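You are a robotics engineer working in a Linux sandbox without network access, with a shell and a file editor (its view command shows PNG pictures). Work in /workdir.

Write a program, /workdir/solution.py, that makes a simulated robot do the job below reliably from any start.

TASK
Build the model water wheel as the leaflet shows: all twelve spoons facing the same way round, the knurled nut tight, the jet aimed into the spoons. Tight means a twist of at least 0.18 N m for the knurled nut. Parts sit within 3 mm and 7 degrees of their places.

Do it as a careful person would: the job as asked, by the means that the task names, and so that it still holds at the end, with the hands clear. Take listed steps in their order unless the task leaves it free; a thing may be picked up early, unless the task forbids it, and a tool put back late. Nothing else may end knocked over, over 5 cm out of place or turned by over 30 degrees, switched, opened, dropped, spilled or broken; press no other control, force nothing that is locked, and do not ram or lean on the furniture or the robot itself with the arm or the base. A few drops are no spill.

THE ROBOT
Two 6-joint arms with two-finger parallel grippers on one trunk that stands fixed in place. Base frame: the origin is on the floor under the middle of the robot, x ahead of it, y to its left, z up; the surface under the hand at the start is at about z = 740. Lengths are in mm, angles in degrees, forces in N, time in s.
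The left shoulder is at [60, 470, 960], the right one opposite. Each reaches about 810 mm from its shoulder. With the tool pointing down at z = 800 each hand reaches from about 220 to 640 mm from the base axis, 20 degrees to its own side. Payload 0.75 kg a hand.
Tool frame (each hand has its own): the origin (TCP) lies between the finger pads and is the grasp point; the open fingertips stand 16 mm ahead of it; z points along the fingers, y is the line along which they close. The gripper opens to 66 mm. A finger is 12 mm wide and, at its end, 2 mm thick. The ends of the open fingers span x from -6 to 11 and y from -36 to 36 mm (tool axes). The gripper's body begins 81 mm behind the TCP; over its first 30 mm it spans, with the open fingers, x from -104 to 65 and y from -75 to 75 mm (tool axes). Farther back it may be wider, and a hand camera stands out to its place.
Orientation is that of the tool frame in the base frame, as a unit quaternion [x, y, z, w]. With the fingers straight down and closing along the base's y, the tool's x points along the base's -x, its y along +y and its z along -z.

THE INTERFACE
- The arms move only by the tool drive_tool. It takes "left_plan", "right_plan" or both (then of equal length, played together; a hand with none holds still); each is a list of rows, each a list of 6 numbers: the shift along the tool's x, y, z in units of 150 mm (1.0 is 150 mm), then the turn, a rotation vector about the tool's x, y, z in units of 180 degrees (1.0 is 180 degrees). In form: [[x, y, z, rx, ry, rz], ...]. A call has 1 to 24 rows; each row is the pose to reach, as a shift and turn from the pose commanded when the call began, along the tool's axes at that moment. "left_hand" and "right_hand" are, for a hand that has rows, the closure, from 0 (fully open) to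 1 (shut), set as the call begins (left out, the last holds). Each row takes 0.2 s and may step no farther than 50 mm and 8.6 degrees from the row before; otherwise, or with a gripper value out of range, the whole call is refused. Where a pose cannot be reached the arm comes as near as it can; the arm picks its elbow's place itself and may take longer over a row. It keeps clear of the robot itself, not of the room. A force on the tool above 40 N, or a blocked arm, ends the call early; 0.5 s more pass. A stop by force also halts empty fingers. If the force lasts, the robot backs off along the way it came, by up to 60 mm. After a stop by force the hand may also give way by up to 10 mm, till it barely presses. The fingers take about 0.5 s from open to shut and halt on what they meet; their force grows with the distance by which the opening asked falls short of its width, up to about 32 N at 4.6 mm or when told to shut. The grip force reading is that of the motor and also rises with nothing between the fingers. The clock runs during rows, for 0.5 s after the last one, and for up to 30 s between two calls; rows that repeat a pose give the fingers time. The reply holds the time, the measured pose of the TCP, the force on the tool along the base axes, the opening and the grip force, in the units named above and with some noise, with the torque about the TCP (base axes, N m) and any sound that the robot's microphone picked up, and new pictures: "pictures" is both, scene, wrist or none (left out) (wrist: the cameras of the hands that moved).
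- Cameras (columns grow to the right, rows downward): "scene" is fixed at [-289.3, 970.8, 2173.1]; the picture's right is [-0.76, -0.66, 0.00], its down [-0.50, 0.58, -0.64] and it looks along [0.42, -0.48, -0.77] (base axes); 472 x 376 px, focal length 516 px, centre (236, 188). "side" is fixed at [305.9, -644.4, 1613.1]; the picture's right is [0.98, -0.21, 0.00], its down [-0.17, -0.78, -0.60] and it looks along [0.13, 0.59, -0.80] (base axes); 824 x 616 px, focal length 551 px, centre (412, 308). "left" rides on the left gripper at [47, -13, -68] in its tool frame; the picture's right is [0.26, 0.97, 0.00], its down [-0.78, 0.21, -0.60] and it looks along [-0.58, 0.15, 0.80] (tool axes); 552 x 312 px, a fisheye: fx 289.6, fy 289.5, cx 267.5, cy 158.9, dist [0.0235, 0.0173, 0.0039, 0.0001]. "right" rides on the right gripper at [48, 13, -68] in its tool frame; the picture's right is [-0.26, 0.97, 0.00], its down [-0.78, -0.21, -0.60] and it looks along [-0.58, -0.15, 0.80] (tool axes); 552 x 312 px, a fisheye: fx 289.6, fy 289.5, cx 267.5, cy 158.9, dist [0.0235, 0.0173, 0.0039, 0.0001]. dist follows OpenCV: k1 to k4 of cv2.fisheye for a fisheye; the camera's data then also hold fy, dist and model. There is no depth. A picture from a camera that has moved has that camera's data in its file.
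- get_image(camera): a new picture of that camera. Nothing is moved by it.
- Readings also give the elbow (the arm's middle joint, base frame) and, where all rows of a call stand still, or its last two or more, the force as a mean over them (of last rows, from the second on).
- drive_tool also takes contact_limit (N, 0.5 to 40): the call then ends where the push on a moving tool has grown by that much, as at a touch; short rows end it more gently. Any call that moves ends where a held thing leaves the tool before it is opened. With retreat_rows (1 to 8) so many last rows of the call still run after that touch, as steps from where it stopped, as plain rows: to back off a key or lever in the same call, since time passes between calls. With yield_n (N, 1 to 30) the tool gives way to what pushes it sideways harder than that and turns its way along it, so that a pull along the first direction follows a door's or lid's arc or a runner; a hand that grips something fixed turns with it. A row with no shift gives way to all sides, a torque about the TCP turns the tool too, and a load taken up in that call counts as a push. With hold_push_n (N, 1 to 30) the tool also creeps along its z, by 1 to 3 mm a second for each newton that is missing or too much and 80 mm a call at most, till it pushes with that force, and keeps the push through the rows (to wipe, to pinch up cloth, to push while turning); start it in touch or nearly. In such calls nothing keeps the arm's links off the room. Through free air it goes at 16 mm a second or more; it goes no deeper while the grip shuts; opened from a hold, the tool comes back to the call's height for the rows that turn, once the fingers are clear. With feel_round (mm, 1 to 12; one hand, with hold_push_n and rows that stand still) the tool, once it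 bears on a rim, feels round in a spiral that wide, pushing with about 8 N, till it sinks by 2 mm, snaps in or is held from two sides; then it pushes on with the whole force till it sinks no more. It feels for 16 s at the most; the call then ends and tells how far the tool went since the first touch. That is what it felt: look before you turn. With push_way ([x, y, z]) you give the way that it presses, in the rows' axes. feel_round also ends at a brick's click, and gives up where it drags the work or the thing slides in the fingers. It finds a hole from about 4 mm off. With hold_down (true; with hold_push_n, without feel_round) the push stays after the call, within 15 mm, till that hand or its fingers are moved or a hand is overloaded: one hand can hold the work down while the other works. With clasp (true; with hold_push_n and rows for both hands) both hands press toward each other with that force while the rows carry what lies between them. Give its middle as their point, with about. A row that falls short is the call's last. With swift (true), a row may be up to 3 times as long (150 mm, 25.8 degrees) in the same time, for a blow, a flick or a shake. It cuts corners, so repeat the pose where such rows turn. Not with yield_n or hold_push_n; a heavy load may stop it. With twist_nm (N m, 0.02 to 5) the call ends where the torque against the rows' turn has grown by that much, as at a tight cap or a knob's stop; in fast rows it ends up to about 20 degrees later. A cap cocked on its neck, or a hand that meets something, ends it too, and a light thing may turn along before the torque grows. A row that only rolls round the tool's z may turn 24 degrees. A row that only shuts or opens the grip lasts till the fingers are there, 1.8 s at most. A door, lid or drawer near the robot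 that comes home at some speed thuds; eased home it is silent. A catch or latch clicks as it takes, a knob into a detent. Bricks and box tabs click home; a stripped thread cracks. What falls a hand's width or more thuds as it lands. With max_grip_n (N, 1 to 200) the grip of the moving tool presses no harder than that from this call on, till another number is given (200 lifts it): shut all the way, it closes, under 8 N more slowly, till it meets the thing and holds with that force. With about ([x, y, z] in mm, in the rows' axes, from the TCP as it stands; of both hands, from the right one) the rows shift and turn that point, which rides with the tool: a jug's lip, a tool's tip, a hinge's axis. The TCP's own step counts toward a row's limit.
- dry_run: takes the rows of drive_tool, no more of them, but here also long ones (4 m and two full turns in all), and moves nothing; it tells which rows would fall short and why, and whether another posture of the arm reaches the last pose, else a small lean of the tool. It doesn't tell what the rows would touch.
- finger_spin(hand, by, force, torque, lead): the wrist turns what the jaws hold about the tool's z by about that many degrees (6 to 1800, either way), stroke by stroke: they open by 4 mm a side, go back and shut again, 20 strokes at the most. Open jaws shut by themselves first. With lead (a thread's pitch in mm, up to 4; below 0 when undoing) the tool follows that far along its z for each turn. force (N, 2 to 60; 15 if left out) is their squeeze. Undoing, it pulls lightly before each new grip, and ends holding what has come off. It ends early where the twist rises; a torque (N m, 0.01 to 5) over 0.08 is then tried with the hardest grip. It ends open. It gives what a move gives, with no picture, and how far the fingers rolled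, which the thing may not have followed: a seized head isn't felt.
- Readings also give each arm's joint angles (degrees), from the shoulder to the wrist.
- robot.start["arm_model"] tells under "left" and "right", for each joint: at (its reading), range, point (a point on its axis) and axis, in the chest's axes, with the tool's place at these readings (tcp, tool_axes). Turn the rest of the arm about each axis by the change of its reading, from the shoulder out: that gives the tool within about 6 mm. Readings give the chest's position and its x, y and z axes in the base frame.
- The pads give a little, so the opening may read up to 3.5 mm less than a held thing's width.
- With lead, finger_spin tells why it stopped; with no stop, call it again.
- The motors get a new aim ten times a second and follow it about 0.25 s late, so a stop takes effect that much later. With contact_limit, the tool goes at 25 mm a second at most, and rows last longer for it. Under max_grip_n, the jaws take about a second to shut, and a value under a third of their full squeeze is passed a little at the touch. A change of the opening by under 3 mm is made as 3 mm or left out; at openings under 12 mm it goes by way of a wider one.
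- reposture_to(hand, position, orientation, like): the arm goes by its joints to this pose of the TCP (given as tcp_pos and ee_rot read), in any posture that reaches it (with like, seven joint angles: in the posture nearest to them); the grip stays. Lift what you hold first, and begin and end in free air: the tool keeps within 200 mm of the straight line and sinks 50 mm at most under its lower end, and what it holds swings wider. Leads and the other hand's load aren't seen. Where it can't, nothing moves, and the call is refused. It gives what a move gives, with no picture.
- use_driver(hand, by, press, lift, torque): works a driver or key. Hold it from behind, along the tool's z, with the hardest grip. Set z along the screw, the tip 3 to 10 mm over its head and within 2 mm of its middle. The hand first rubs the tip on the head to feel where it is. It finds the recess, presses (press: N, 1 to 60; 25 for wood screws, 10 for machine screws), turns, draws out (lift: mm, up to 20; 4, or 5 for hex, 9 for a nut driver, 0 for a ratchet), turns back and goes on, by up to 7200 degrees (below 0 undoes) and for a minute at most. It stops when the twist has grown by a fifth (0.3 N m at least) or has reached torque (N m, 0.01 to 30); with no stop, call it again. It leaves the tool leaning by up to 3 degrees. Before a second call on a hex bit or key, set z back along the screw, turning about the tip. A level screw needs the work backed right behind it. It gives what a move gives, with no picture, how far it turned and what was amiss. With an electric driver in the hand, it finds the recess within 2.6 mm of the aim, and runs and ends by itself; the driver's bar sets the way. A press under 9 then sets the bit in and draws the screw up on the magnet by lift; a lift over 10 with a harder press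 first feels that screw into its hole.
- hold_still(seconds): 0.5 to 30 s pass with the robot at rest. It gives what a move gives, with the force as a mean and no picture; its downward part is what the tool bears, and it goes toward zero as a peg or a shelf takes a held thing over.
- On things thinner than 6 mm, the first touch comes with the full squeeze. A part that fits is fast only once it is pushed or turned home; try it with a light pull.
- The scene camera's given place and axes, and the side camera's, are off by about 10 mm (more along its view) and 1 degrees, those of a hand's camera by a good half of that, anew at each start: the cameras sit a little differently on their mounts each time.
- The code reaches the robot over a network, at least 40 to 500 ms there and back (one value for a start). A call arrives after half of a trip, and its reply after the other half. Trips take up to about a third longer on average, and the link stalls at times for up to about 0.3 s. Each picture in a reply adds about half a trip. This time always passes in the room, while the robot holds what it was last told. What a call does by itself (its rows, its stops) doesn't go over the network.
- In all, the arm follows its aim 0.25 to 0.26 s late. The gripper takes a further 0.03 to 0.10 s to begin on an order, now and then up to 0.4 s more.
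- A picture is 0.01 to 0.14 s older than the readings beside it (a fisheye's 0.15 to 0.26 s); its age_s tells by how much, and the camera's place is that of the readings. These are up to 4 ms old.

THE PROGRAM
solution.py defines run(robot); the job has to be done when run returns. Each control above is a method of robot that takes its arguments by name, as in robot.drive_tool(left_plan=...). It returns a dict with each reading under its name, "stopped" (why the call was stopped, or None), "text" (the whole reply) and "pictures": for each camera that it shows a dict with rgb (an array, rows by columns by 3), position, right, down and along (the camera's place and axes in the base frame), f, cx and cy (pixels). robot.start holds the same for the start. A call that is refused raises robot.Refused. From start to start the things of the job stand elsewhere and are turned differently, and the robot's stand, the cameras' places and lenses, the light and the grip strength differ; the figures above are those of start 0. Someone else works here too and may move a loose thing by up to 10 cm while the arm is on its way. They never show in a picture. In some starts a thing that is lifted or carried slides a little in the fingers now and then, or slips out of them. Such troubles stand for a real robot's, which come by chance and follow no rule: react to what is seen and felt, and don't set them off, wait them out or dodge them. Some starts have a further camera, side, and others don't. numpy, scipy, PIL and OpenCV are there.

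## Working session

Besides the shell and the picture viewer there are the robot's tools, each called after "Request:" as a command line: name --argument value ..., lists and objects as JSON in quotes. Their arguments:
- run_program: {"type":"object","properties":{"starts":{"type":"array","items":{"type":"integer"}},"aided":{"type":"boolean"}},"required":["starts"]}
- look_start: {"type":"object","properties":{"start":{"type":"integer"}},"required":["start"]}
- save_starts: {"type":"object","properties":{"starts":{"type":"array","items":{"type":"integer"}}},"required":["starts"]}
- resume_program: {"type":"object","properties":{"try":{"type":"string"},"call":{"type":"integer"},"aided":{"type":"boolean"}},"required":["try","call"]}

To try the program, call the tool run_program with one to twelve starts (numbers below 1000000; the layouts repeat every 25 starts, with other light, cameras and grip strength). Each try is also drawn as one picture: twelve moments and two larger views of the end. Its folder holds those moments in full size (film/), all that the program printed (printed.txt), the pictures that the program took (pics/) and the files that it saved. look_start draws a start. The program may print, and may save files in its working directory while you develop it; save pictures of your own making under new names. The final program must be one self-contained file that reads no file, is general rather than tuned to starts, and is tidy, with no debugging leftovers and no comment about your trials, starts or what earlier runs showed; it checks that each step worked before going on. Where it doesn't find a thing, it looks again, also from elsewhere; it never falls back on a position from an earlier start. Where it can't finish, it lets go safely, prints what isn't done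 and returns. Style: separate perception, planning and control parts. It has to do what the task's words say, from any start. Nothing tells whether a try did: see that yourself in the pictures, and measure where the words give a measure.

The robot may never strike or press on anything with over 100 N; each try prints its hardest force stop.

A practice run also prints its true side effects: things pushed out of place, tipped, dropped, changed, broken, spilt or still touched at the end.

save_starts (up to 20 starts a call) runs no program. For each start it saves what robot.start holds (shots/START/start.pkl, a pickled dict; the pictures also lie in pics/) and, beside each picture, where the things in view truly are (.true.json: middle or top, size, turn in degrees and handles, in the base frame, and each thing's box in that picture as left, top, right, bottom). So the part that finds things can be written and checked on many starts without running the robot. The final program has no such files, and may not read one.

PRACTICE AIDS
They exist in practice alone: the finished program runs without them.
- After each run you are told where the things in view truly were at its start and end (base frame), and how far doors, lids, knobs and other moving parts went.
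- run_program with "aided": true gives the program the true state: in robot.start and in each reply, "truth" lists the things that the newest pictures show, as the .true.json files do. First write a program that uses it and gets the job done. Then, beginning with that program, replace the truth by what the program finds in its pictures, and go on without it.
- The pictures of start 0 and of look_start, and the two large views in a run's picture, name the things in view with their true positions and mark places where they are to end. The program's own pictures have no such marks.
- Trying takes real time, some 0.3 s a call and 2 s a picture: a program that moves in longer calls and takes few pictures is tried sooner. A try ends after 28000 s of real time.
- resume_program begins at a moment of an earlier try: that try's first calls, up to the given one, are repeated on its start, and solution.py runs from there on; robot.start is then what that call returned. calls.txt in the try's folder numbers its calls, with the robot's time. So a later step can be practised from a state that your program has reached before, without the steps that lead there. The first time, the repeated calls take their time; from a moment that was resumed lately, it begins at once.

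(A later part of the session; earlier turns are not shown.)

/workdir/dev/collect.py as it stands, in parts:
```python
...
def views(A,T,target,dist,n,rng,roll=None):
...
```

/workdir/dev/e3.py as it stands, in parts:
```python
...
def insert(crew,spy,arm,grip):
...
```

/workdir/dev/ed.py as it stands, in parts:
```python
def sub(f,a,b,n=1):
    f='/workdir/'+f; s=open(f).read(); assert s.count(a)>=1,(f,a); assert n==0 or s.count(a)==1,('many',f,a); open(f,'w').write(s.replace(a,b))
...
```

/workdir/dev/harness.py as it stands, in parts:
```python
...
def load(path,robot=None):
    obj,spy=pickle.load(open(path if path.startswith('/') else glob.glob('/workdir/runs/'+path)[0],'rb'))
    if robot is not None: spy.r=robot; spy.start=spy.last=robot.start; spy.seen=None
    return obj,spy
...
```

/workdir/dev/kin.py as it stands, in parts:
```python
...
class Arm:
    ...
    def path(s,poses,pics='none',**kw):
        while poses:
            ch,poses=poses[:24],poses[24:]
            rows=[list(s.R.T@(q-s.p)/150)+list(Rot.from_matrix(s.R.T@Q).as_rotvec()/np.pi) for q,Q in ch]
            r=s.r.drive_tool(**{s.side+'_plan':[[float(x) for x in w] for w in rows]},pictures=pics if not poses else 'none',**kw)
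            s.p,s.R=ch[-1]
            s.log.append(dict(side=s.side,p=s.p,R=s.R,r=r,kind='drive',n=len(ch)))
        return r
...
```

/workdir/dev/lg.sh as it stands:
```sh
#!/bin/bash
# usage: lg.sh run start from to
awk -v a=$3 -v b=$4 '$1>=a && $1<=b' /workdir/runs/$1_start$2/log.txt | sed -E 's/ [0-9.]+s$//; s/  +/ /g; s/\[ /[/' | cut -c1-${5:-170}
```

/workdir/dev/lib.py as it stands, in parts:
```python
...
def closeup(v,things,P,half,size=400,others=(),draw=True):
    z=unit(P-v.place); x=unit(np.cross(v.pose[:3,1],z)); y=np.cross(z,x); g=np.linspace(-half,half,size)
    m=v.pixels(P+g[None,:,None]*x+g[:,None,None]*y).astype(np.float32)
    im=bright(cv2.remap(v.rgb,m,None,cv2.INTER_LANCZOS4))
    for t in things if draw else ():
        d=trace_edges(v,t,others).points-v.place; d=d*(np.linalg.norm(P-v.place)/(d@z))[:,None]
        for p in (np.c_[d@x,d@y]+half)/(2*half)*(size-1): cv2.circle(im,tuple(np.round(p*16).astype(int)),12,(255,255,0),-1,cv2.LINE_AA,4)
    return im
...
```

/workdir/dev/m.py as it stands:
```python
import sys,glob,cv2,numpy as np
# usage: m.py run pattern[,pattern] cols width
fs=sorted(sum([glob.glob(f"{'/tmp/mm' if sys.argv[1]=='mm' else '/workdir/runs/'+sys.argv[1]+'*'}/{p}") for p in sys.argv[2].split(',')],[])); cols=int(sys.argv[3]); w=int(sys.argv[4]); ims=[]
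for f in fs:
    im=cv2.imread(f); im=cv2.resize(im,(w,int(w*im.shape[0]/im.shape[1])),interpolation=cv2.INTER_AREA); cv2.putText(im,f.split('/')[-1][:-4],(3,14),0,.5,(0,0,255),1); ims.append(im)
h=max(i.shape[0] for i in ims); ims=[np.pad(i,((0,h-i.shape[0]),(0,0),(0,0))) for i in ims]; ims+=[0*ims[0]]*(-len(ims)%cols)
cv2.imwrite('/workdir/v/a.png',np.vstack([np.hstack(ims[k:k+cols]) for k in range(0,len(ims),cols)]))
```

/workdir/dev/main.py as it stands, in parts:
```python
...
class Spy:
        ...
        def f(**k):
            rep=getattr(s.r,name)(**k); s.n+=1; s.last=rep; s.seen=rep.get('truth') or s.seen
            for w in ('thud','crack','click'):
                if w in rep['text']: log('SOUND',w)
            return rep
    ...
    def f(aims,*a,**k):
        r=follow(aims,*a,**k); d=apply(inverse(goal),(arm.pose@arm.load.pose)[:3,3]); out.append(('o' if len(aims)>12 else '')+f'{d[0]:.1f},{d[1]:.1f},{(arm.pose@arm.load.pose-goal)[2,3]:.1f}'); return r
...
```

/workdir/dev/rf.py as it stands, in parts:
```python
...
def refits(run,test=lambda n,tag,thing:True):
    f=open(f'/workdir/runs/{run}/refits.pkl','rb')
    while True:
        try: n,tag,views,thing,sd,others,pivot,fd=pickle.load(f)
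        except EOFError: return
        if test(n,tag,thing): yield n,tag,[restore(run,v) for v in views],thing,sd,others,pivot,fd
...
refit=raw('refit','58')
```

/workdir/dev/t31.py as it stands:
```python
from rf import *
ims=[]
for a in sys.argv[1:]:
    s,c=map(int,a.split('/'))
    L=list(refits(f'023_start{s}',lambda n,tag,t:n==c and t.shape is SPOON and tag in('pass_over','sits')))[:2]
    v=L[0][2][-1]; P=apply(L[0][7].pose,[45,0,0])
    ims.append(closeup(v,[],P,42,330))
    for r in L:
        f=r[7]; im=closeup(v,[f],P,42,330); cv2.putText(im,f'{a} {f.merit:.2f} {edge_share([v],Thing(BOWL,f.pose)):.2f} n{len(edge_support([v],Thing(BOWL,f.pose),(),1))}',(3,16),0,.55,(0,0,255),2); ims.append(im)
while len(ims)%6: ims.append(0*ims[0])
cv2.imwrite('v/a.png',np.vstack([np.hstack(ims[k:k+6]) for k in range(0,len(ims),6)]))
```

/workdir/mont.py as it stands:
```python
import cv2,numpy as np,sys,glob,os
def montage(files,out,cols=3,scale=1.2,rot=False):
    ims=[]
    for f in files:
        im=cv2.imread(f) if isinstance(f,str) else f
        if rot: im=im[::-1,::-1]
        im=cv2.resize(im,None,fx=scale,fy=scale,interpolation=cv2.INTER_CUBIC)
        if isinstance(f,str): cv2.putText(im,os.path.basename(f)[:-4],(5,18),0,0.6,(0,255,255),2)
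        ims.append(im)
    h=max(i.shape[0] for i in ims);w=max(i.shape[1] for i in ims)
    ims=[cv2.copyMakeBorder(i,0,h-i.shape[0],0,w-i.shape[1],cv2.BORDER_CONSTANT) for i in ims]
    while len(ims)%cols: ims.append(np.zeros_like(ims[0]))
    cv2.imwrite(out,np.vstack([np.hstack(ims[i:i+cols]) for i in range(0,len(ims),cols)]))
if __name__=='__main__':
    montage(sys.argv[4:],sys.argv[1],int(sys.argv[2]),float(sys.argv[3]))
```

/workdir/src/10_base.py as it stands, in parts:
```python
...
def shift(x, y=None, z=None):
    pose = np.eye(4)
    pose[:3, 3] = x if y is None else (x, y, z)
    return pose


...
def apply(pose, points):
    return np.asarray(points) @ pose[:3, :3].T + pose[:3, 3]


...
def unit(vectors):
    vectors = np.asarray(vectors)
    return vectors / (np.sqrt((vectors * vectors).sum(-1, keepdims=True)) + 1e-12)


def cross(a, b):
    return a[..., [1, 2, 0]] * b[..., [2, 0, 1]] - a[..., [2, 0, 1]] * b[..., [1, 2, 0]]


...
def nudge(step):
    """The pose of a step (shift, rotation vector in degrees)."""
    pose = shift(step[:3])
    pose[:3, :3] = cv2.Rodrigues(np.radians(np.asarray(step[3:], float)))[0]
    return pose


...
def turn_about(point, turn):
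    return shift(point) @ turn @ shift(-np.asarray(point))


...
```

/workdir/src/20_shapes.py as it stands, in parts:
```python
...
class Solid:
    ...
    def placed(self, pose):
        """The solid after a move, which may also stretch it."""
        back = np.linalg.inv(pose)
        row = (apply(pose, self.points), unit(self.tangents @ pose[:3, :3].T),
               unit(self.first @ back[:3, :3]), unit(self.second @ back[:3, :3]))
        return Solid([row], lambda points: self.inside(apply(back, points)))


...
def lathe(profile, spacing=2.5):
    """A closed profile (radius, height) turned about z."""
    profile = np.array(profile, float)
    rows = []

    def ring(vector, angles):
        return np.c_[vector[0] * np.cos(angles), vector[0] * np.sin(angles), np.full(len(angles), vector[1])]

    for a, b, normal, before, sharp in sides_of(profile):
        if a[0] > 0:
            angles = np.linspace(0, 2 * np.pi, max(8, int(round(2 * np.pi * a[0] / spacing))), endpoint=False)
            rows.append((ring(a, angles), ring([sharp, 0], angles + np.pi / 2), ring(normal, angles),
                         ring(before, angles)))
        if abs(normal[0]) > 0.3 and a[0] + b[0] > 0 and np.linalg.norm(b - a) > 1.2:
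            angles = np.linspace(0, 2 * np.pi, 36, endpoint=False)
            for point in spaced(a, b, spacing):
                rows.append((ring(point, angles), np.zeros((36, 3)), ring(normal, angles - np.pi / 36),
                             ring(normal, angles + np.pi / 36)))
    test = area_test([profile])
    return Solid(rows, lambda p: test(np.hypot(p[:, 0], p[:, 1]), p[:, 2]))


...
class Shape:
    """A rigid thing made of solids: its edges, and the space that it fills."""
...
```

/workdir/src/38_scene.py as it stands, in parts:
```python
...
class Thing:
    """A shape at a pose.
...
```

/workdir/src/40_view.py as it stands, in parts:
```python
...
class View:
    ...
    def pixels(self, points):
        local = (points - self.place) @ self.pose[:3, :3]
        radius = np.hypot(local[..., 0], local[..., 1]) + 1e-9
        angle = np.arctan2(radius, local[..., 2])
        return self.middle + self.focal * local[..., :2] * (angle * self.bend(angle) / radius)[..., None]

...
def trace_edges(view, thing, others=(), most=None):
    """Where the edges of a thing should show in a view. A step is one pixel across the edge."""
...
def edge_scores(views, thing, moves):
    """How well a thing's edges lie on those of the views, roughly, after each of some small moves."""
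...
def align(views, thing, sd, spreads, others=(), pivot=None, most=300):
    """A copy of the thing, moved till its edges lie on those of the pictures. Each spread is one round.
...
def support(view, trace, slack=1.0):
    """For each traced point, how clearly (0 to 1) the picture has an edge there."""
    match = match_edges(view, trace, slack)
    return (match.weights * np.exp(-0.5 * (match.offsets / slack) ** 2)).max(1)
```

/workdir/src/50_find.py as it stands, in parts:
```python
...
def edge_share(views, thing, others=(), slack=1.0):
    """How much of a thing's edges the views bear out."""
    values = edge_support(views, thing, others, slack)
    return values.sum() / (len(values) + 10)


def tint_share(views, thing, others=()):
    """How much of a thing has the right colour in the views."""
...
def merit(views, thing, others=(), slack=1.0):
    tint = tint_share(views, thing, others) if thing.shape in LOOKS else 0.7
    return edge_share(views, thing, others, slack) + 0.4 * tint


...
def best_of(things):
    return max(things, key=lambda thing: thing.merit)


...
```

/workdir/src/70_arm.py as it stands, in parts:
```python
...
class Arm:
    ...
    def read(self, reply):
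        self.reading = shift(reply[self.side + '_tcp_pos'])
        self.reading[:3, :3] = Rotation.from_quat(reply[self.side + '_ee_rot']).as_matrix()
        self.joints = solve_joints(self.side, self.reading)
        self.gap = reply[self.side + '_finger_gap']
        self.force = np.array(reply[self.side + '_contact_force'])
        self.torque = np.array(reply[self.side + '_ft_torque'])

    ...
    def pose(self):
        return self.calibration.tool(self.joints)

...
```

```bash
cd /workdir; cat dev/ed.py; python3 - <<'E'
import sys; sys.path.insert(0,'dev')
from ed import *
sub('20','if abs(normal[0]) > 0.3 and a[0] + b[0] > 0 and np.linalg.norm(b - a) > 1.2:','if abs(normal[0]) > 0.02 and a[0] + b[0] > 0 and np.linalg.norm(b - a) > 1.2:')
E
cat > dev/t32.py <<'E'
from rf import *
import lib
def bowl(sp,n):
    width, length, depth, wall = 13.65, 15.8, 10.3, 1.8
    angles = np.radians(np.linspace(0, 90, n))
    profile = np.r_[np.c_[np.sin(angles) * width, -np.cos(angles) * depth],np.c_[np.sin(angles) * (width - wall), -np.cos(angles) * (depth - wall)][::-1]]
    return lathe(profile, sp).placed(shift(59.5, -3.5, 0) @ np.diag([length / width, 1, 1, 1]) @ rx(90))
n,tag,views,*_,f=next(refits('023_start16',lambda n,tag,t:n==234))
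v=views[0]; ims=[]
for sh in (BOWL,Shape('b',[bowl(1.2,10)],.75)):
  row=[]
  for a in (-30,-12,-5,0,8,40):
    t=Thing(sh,f.pose@rx(a)); im=closeup(v,[t],apply(f.pose,[59,0,0]),22,300); cv2.putText(im,str(len(trace_edges(v,t).ids)),(3,20),0,.7,(0,0,255),2); row.append(im)
  ims.append(np.hstack(row))
cv2.imwrite('v/a.png',np.vstack(ims))
E
export OMP_NUM_THREADS=1 OPENBLAS_NUM_THREADS=1; python3 dev/t32.py
```

```text
def sub(f,a,b,n=1):
    f='/workdir/'+f; s=open(f).read(); assert s.count(a)>=1,(f,a); assert n==0 or s.count(a)==1,('many',f,a); open(f,'w').write(s.replace(a,b))
def cut(f,a,b,new):
    """replace from the start of a up to the start of b (None: the end)"""
    f='/workdir/'+f; s=open(f).read(); i=s.index(a); j=len(s) if b is None else s.index(b,i+1); open(f,'w').write(s[:i]+new+s[j:])Traceback (most recent call last):
  File "<stdin>", line 3, in <module>
  File "/workdir/dev/ed.py", line 2, in sub
    f='/workdir/'+f; s=open(f).read(); assert s.count(a)>=1,(f,a); assert n==0 or s.count(a)==1,('many',f,a); open(f,'w').write(s.replace(a,b))
                       ~~~~^^^
FileNotFoundError: [Errno 2] No such file or directory: '/workdir/20'
```

View /workdir/v/a.png

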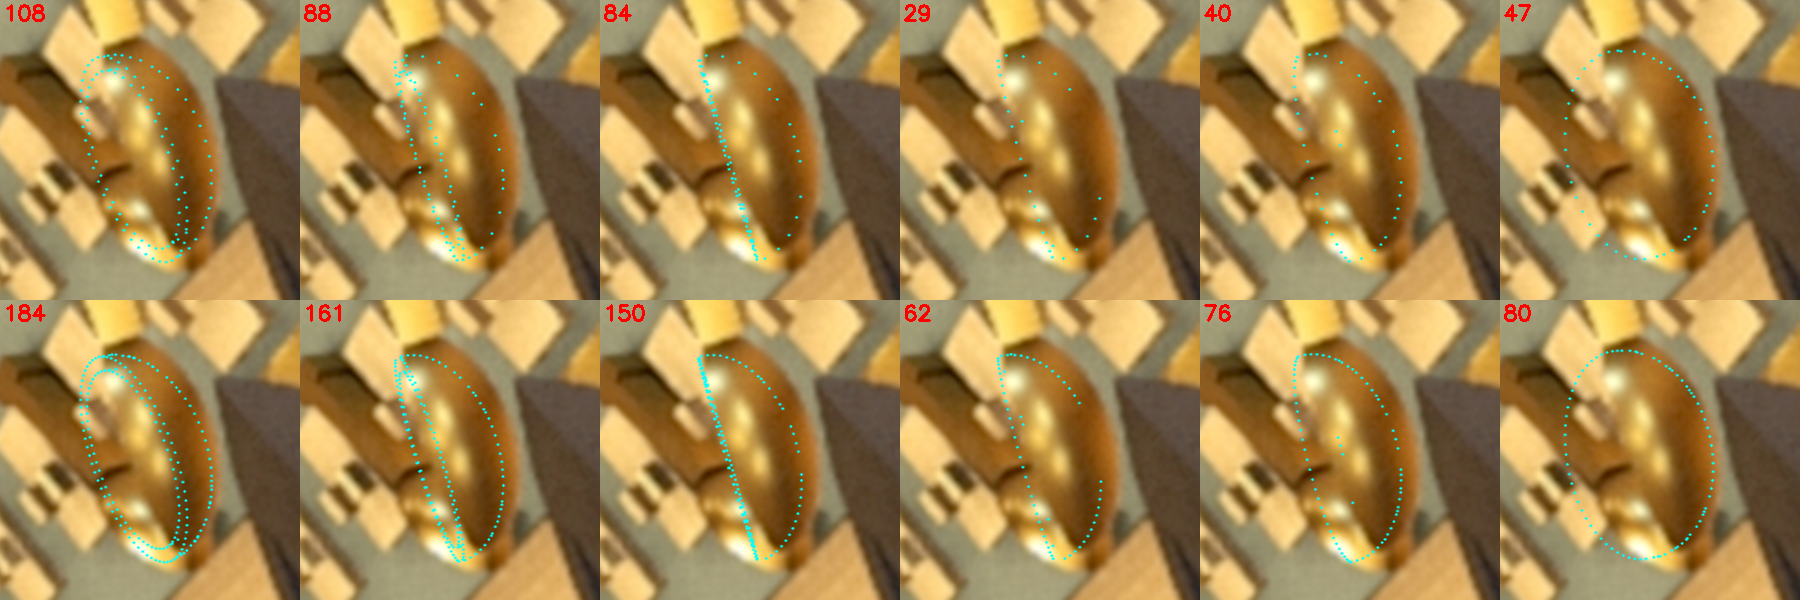

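```bash
cd /workdir; python3 - <<'E'
s=open('dev/ed.py').read().replace("f='/workdir/'+f;","f=__import__('glob').glob('/workdir/src/'+f+'*')[0] if f.isdigit() else '/workdir/'+f;")
open('dev/ed.py','w').write(s)
import sys; sys.path.insert(0,'dev')
from ed import *
sub('20','if abs(normal[0]) > 0.3 and a[0] + b[0] > 0 and np.linalg.norm(b - a) > 1.2:','if abs(normal[0]) > 0.02 and a[0] + b[0] > 0 and np.linalg.norm(b - a) > 1.2:')
E
cat > dev/t33.py <<'E'
from rf import *
import lib
def contour_share(views,thing,others):
    vals=[[0.0]]
    for view in views:
        tr=trace_edges(view,thing,others)
        if len(tr.ids)<3: continue
        hull=cv2.convexHull(view.pixels(apply(thing.pose,thing.shape.points)).astype(np.float32))
        d=np.array([cv2.pointPolygonTest(hull,tuple(map(float,p)),True) for p in tr.pixels])
        _,first=np.unique((tr.pixels//4).astype(int)@[1000,1],return_index=True)
        keep=np.flatnonzero(d<1.0); 
        w=1/ (np.linalg.norm(tr.pixels[keep,None]-tr.pixels[keep],axis=2)<4).sum(1)
        vals.append(np.c_[support(view,tr,1.2)[keep]*w,w])
    if len(vals)==1: return 0
    v=np.concatenate(vals[1:]).sum(0); return v[0]/(v[1]+2)
def multi(views,part,sd,others,n=3):
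    v=views[-1]; sight=unit(part.centre-v.place); along=part.pose[:3,0]; side=unit(np.cross(sight,along)); along=np.cross(side,sight)
    moves=np.array([shift(side*a+along*b)@turn_about(part.centre,nudge(np.r_[0,0,0,sight*t])) for a in np.arange(-7.5,8,1.5) for b in (-4,0,4) for t in range(-9,10,3)])
    sc=edge_scores(views,part,moves); out=[]
    for k in np.argsort(-sc)[:n]:
        f=align(views,part.at(moves[k]@part.pose),sd,NARROW,others); f.merit=merit(views,f,others,1.5)-0.02; out.append(f)
    return best_of(out+[refit(views,part,sd,others)])
R=[]
for s in map(int,sys.argv[1:]):
    L=list(refits(f'023_start{s}',lambda n,tag,t:t.shape is SPOON and tag in('pass_over','sits'))); k=0
    while k<len(L)-1:
        a,b=L[k],L[k+1]
        if a[0]!=b[0] or abs(a[3].pose[:3,1]@b[3].pose[:3,1]+1)>0.01: k+=1; continue
        k+=2; n,tag,views,thing,sd,others,pivot,f=a; row=[]
        for t in (thing,b[3]):
            g=multi(views,t,sd,others) if tag=='pass_over' else refit(views,t,sd,others)
            B=Thing(BOWL,g.pose); row.append((g.merit,edge_share(views,B,others),contour_share(views,B,others),tint_share(views,Thing(SPOON,g.pose),others)))
        R.append((s,n,tag,len(views),a[7].merit-b[7].merit,np.array(row)))
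pickle.dump(R,open(f'v/face{sys.argv[1]}.pkl','wb'))
E
export OMP_NUM_THREADS=1 OPENBLAS_NUM_THREADS=1;  python3 dev/t33.py 0 1 3 5 7 &  python3 dev/t33.py 8 11 16 20 22; wait; cat > dev/t33b.py <<'E'
import pickle,numpy as np
np.set_printoptions(suppress=True,precision=2,linewidth=200)
R=pickle.load(open('v/face0.pkl','rb'))+pickle.load(open('v/face8.pkl','rb'))
for tag in('pass_over','sits'):
    Q=[r for r in R if r[2]==tag]; D=np.array([r[5][0]-r[5][1] for r in Q]); print(tag,len(Q),'median |d|',np.median(abs(D),0))
    for r,d in zip(Q,D):
        if d[0]+d[2]<0.2 or d[2]<0.05: print('  ',r[0],r[1],r[3],f'old {r[4]:.2f}','m',r[5][:,0],'d',d)
E
python3 dev/t33b.py
```

```text
pass_over 107 median |d| [0.17 0.23 0.32 0.05]
   0 217 1 old -0.13 m [0.82 0.94] d [-0.13 -0.39 -0.38 -0.01]
   1 281 1 old 0.02 m [0.93 0.95] d [-0.03 -0.05 -0.01 -0.02]
   1 424 1 old -0.00 m [1.09 1.09] d [ 0.   -0.16 -0.23  0.01]
   1 427 1 old -0.01 m [1.08 1.09] d [-0.02 -0.01 -0.03  0.  ]
   1 445 1 old -0.11 m [0.82 0.99] d [-0.17 -0.28 -0.19 -0.01]
   3 586 1 old 0.00 m [1.15 1.15] d [ 0.01  0.    0.   -0.  ]
   3 608 1 old -0.13 m [0.76 0.84] d [-0.08 -0.11 -0.28  0.01]
   3 613 1 old 0.14 m [0.91 0.93] d [-0.02  0.21  0.19 -0.03]
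   5 501 1 old 0.00 m [0.98 0.95] d [ 0.03 -0.1   0.1   0.12]
   7 249 1 old -0.17 m [0.99 1.1 ] d [-0.11 -0.2  -0.06 -0.12]
   7 438 1 old 0.19 m [0.96 0.84] d [ 0.11  0.06  0.05 -0.03]
   7 506 1 old -0.00 m [0.95 0.95] d [ 0.01  0.    0.   -0.  ]
   7 630 1 old -0.15 m [0.92 1.07] d [-0.16 -0.18 -0.2  -0.05]
   7 639 1 old 0.09 m [1.05 0.95] d [ 0.1   0.38  0.1  -0.01]
   8 475 1 old 0.01 m [1.07 1.06] d [0.01 0.   0.   0.02]
   8 600 1 old 0.08 m [1.02 0.95] d [0.07 0.21 0.09 0.03]
   11 340 1 old 0.01 m [0.65 0.71] d [-0.05 -0.32 -0.18 -0.02]
   11 349 1 old 0.01 m [0.62 0.66] d [-0.04 -0.05  0.08 -0.03]
   11 394 1 old -0.06 m [0.97 1.05] d [-0.08 -0.18 -0.05 -0.02]
   11 595 1 old -0.05 m [1.01 1.02] d [-0.   -0.17 -0.32  0.01]
   11 648 1 old -0.18 m [0.81 0.92] d [-0.12  0.04 -0.24 -0.19]
   16 243 1 old -0.19 m [0.89 1.09] d [-0.2  -0.35 -0.21 -0.12]
   16 253 1 old -0.13 m [0.86 1.01] d [-0.15 -0.33 -0.16 -0.05]
   16 367 1 old 0.09 m [0.81 0.82] d [-0.01 -0.19 -0.17  0.04]
   16 513 1 old -0.19 m [0.52 0.78] d [-0.26 -0.42 -0.4  -0.16]
   16 525 1 old 0.00 m [0.45 0.44] d [0.01 0.07 0.14 0.02]
   16 626 1 old -0.01 m [1.   1.01] d [-0.01  0.    0.   -0.01]
   20 335 1 old 0.04 m [0.88 0.84] d [ 0.04 -0.04 -0.21  0.04]
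   20 352 1 old 0.04 m [1.01 1.  ] d [ 0.01  0.28  0.14 -0.07]
   20 432 1 old 0.01 m [0.6  0.77] d [-0.17 -0.06  0.15 -0.2 ]
sits 210 median |d| [0.14 0.3  0.33 0.05]
   3 132 1 old 0.05 m [0.88 0.81] d [0.06 0.18 0.13 0.02]
   3 640 4 old 0.04 m [0.97 0.93] d [ 0.04  0.06  0.07 -0.  ]
   5 141 1 old 0.08 m [0.93 0.85] d [ 0.07  0.19 -0.06  0.08]
   5 657 4 old 0.04 m [0.96 0.92] d [0.04 0.11 0.06 0.03]
   7 119 1 old 0.01 m [1.   1.01] d [-0.01  0.07  0.08 -0.01]
   7 136 1 old 0.03 m [0.87 0.82] d [0.05 0.05 0.09 0.06]
   7 176 1 old 0.00 m [1.05 1.03] d [0.02 0.07 0.02 0.02]
   7 196 1 old -0.12 m [0.67 0.87] d [-0.19 -0.15 -0.4  -0.04]
   7 234 1 old -0.01 m [1.02 1.03] d [-0.    0.13  0.16 -0.03]
   7 313 1 old -0.01 m [1.01 1.01] d [ 0.    0.04 -0.01  0.03]
   7 333 1 old 0.00 m [0.99 0.96] d [0.02 0.12 0.04 0.03]
   8 167 1 old 0.13 m [0.99 0.88] d [0.11 0.26 0.08 0.07]
   8 356 1 old 0.09 m [0.86 0.77] d [ 0.08  0.2  -0.01  0.1 ]
   16 399 1 old -0.08 m [0.79 0.89] d [-0.1  -0.37 -0.42 -0.04]
   16 402 2 old -0.15 m [0.82 0.97] d [-0.15 -0.32 -0.36 -0.06]
```

```bash
cd /workdir; export OMP_NUM_THREADS=1 OPENBLAS_NUM_THREADS=1; sed -i 's/,42,330/,48,300/g' dev/t31.py; python3 dev/t31.py 1/281 1/424 1/445 3/586 3/608 7/249 11/340 11/349 11/595 16/525 20/335 20/432
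```

```text
(no output)
```

View /workdir/v/a.png

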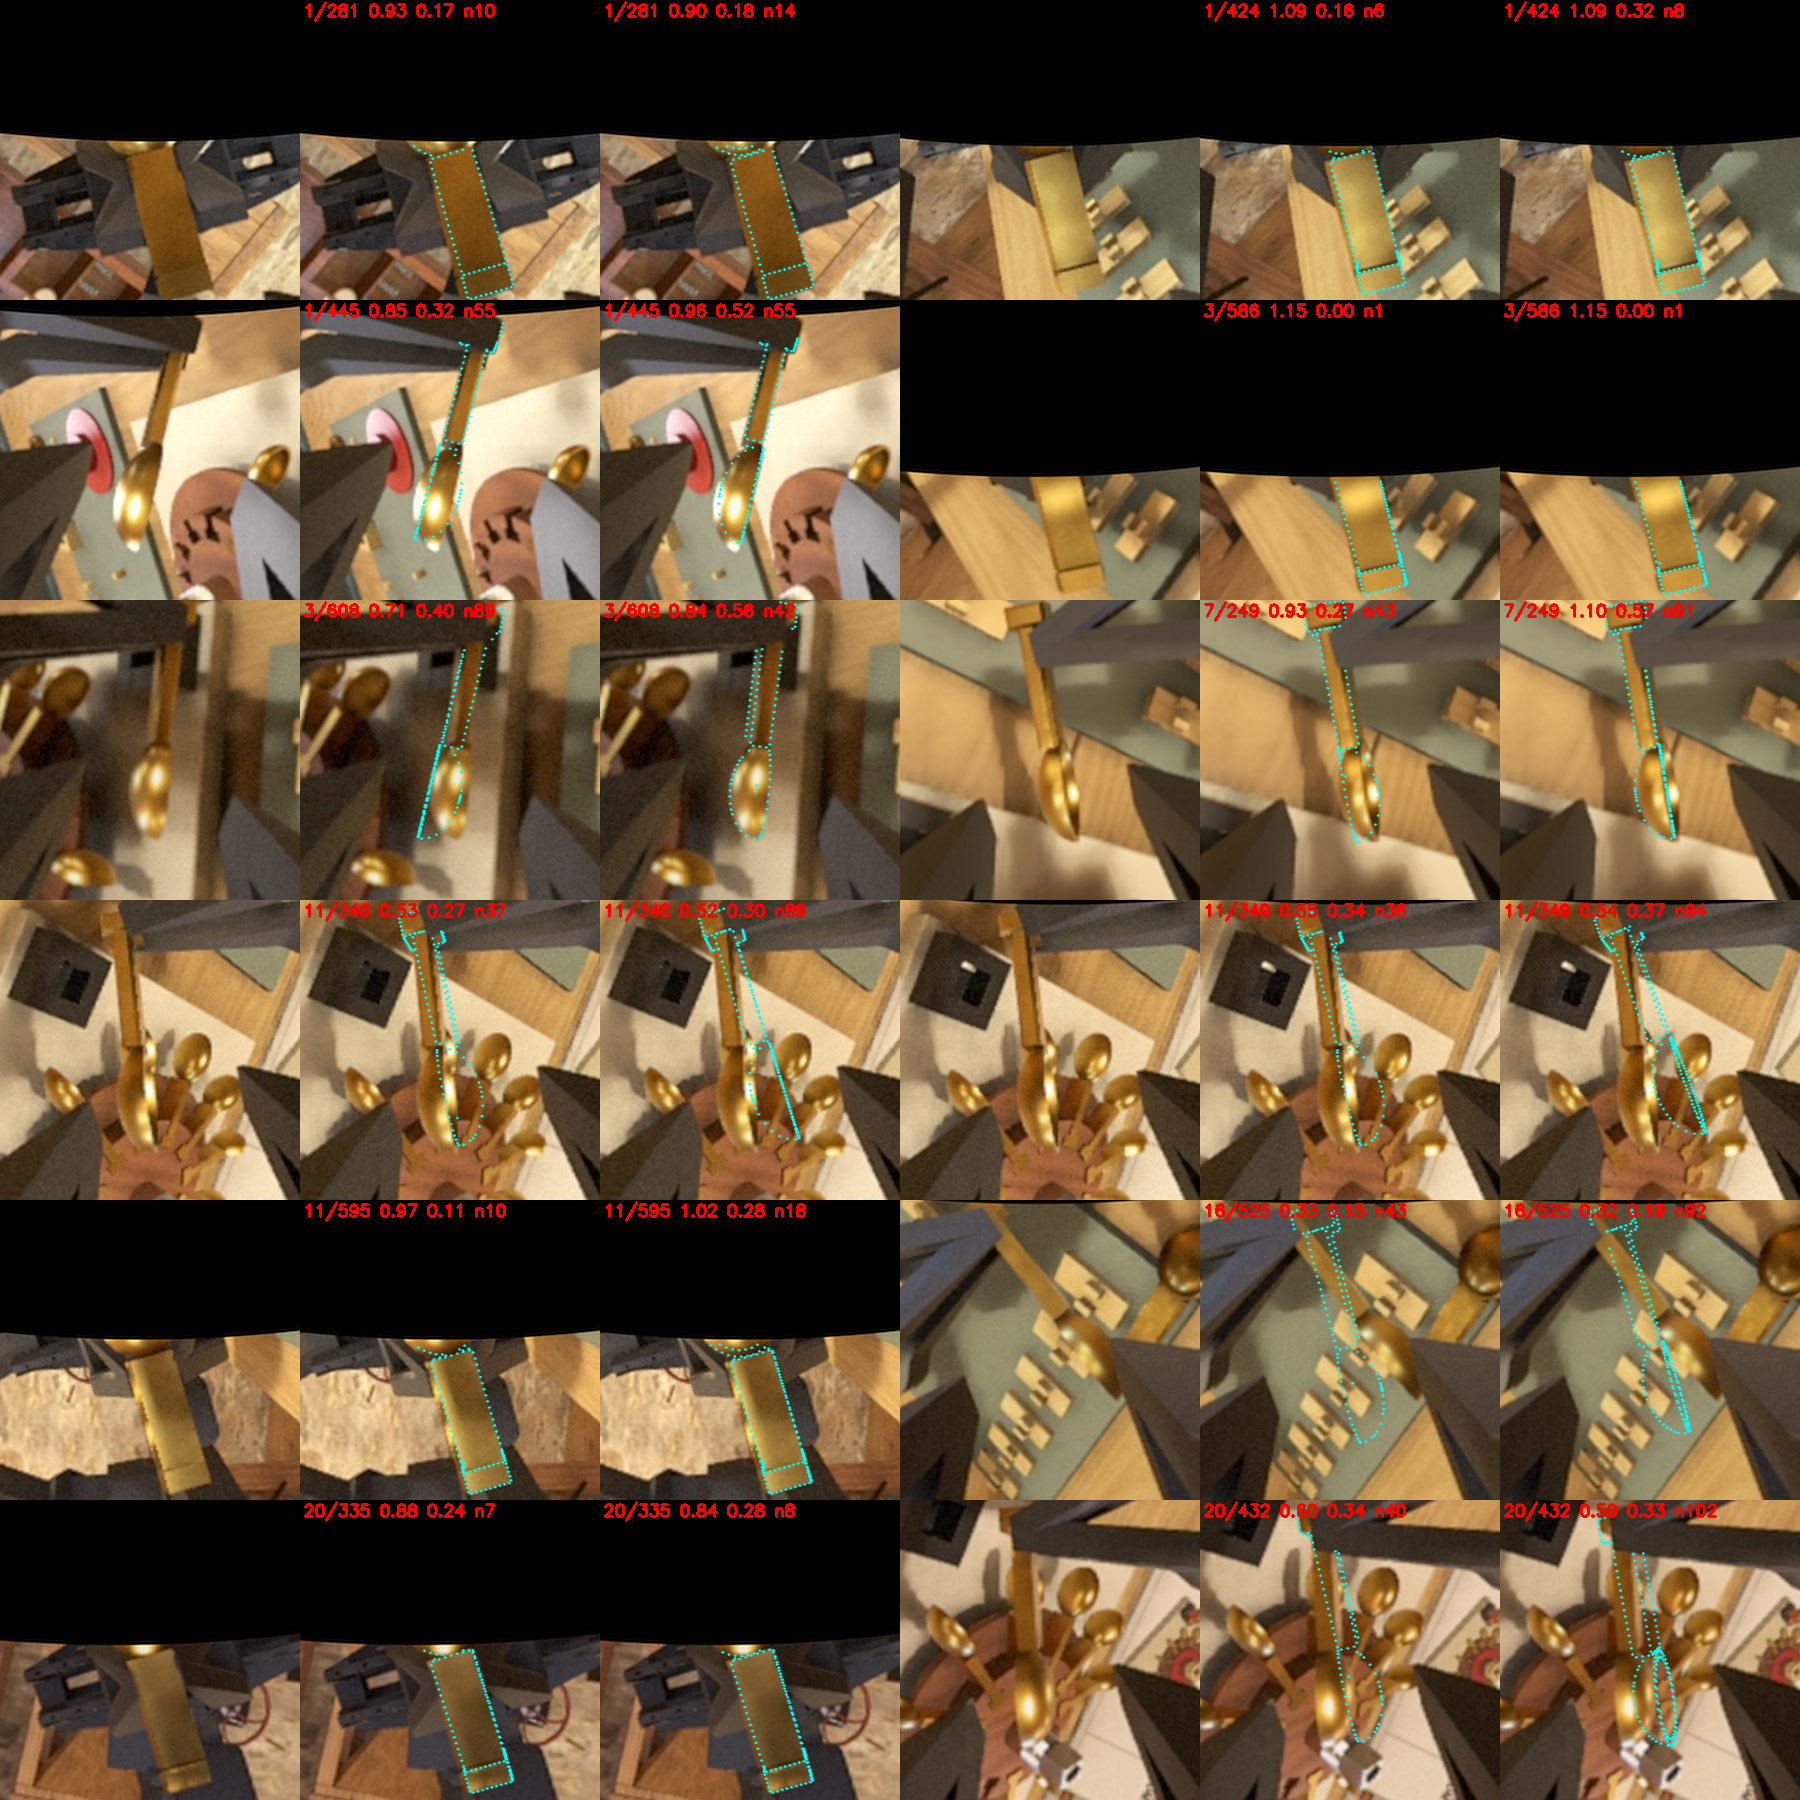

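```bash
cd /workdir; dev/lg.sh 023 11 318 352 | grep -v reach| cut -c1-90; dev/lg.sh 023 16 498 527| grep -v reach | cut -c1-90; dev/lg.sh 023 20 412 434| grep -v reach | cut -c1-90;  dev/lg.sh 023 0 598 617| grep -v reach | cut -c1-90; rm -f /tmp/mm/*; for p in 11/o0328 11/o0338 16/o0523 20/o0430 0/o0607 0/o0611; do s=${p%/*}; cp runs/023_start${p}_held_spoon.jpg /tmp/mm/s${s}_${p#*/}.jpg; done; python3 dev/m.py mm '*' 3 600
```

```text
319 loose spoon l 2 m 1.09 [0.7 0.9 -0.8 -9.8 0.6 -2.1]
319 way from_table 8.4 L:E+x4l15cb > R:F-x31l-30cr
323 loose spoon l 3 m 1.06 [-0. -0.2 -0.4 -1.8 0.1 0.1]
326 shut l gap 14.20 of 13.80
327 held spoon l 1 m 1.04 [-0.6 0.1 -2.5 0.1 0.1 0.3]
327 way from_hand 6.5 L:E+x5l15cb > R:F-x31l-30cr
330 held spoon l 1 m 1.07 [-0.4 4.1 4.8 0.4 0.2 -5.8]
330 TROUBLE the spoon has slid in the hand
332 held spoon l 1 m 1.09 [0.2 1.1 1.3 -0.3 0. -2.2]
332 way from_hand 6.5 L:E+x2l7cb > R:F-x31l-30cr
334 held spoon l 1 m 1.12 [0.1 1. 1.3 -0.3 -0. -2.4]
336 pass_over spoon r 1 m 0.62 [-0.2 -4.9 -4.1 0.7 0.2 1.1]
336 pass_over spoon r 1 m 0.66 [-5.1 -5.6 -3.3 1.6 -0.8 -0.6]
336 way from_hand 6.5 L:E-x2l7cb > R:F-x31l-30cr
338 held spoon l 1 m 1.13 [0.5 -0.1 0.7 -0.1 -0.1 -0.8]
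340 pass_over spoon r 1 m 0.53 [-3.7 -1.2 -5.2 0.5 -0.4 0.6]
340 pass_over spoon r 1 m 0.52 [-3.3 -0.1 -2.3 -1.1 -1.3 -4.6]
342 pass_over spoon r 2 m 0.62 [-1.6 -1.1 -0.6 -3.7 -0.1 2.1]
342 TROUBLE the right hand cannot make out the spoon
346 held spoon l 1 m 1.09 [0.8 0.4 0.9 -0.1 0. 0.6]
346 way from_hand 6.5 L:E-x2l6cb > R:F-x31l-30cr
348 held spoon l 1 m 1.11 [0.6 -0.2 0.7 -0.1 -0. -1.5]
349 pass_over spoon r 1 m 0.55 [-3.4 -0.3 -5.4 0.2 0.3 1.3]
349 pass_over spoon r 1 m 0.54 [-2.6 2. -2.6 3.3 0.2 -7.1]
351 pass_over spoon r 2 m 0.63 [-0.9 -1.7 -0.7 -3.1 0.4 2.6]
351 TROUBLE the right hand cannot make out the spoon
498 TROUBLE the spoon has to be taken anew
498 way from_table 1.8 L:F-x31l-15cr
498 chose spoon [429.6 459.3 752.7]
502 loose spoon l 2 m 0.73 [1.7 4.2 -2.7 14.9 -14. 2.5]
502 way from_table 9.5 L:E-x9l0cb > R:F-x31l-15cr
504 loose spoon l 3 m 1.05 [0.9 0.4 1.1 -2.7 3.9 1.5]
508 shut l gap 14.40 of 13.80
509 held spoon l 1 m 0.79 [1.9 -2.2 3.8 1. 0.6 19.8]
509 way from_hand 8.3 L:E-x6l-20cb > R:F-x31l-15cr
511 held spoon l 1 m 0.97 [-3.4 -0.5 -2.5 0.3 -0.7 -2.7]
513 pass_over spoon r 1 m 0.53 [4.2 -2. 2.2 -0.5 -0.2 -3.8]
513 pass_over spoon r 1 m 0.72 [0.1 -5.2 1.6 -5.5 1.3 11.6]
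513 way from_hand 8.3 L:E+x8l-17cb > R:F-x31l-15cr
516 held spoon l 1 m 1.01 [0.2 3.2 2.2 0.3 0.5 -3.3]
518 pass_over spoon r 1 m 0.36 [4.4 0.6 0.7 -1.5 0.7 -2.1]
518 pass_over spoon r 1 m 0.33 [-2. 3.5 2.4 -3.9 -0.5 0.1]
520 pass_over spoon r 2 m 0.37 [1. 1. 0.2 1.1 0.2 1.8]
520 TROUBLE the right hand cannot make out the spoon
522 held spoon l 1 m 0.96 [-0.2 -0.8 -0.7 0.4 0.3 0.7]
522 way from_hand 8.3 L:E+x9l-16cb > R:F-x31l-15cr
524 held spoon l 1 m 0.97 [0.3 3.6 2.6 0.2 0.5 -3.7]
525 pass_over spoon r 1 m 0.33 [-0. 2.5 3. -0.9 0.2 0.1]
525 pass_over spoon r 1 m 0.32 [0.5 2.5 1.6 -2.5 -0.4 -2.5]
527 pass_over spoon r 2 m 0.35 [0.3 -0.1 -0.2 -1.7 -0.6 0.8]
527 TROUBLE the right hand cannot make out the spoon
527 put_down
414 loose spoon l 2 m 1.03 [-1. 1.5 -0.1 0.2 0.3 -0.3]
414 way from_table 8.2 L:E-x9l0cb > R:F-x31l-15cr
416 loose spoon l 3 m 1.02 [0. -0.3 -0.9 -2.9 0. 0.8]
420 shut l gap 14.50 of 13.80
421 held spoon l 1 m 0.87 [0.8 -3.1 8.7 -0.1 0.7 7.8]
421 way from_hand 6.3 L:E-x5l-8cb > R:F-x31l-15cr
423 held spoon l 1 m 0.94 [0.7 0.4 0.8 -0.3 -0. 1.1]
425 pass_over spoon r 1 m 0.55 [-1.1 -1.7 -1.4 0.3 0.8 -0.5]
425 pass_over spoon r 1 m 0.61 [-1.7 -3.7 -2.7 5.8 -0.5 2.4]
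427 pass_over spoon r 2 m 0.53 [-1.6 0.8 -0.9 0.3 -0.4 3. ]
427 TROUBLE the right hand cannot make out the spoon
429 held spoon l 1 m 0.88 [1.1 0.4 1.1 -0.9 0.2 1.7]
429 way from_hand 6.3 L:E-x4l-9cb > R:F-x31l-15cr
431 held spoon l 1 m 0.94 [1. 0.4 1. -0.3 0.2 1.6]
432 pass_over spoon r 1 m 0.60 [-3.4 -1.1 -2.4 -1.7 -1.2 -1. ]
432 pass_over spoon r 1 m 0.59 [-1.7 -3.6 -3. 7.7 -0.1 4. ]
434 pass_over spoon r 2 m 0.59 [0.2 0.2 -0.3 -0.8 -0.3 -0.8]
434 TROUBLE the right hand cannot make out the spoon
602 shut l gap 14.50 of 13.80
603 held spoon l 1 m 0.77 [0.3 0.6 0.7 -1.2 0.8 -0.1]
603 way from_hand 7.6 L:E-x9l0cb > R:F-x31l-30cr
607 held spoon l 1 m 0.90 [3.9 2.5 4.2 -1. 1. 6.9]
607 TROUBLE the spoon has slid in the hand
609 held spoon l 1 m 0.92 [1.2 0.8 1.1 -1.2 0.2 2.1]
609 way from_hand 7.6 L:E-x6l-9cb > R:F-x31l-30cr
611 held spoon l 1 m 0.97 [1.8 0.7 1.9 -1.4 0.3 2.8]
613 pass_over spoon r 1 m 0.54 [-0.3 -0.2 -0.6 -2.4 -0.9 -2.9]
613 pass_over spoon r 1 m 0.61 [-0.5 0.7 -1.1 -1.1 1.2 -4.1]
615 pass_over spoon r 2 m 0.53 [0.3 -2.5 -0. -2. -0. 2.2]
615 TROUBLE the right hand cannot make out the spooncp: cannot stat 'runs/023_start11/o0328_held_spoon.jpg': No such file or directory
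cp: cannot stat 'runs/023_start16/o0523_held_spoon.jpg': No such file or directory
cp: cannot stat 'runs/023_start20/o0430_held_spoon.jpg': No such file or directory
```

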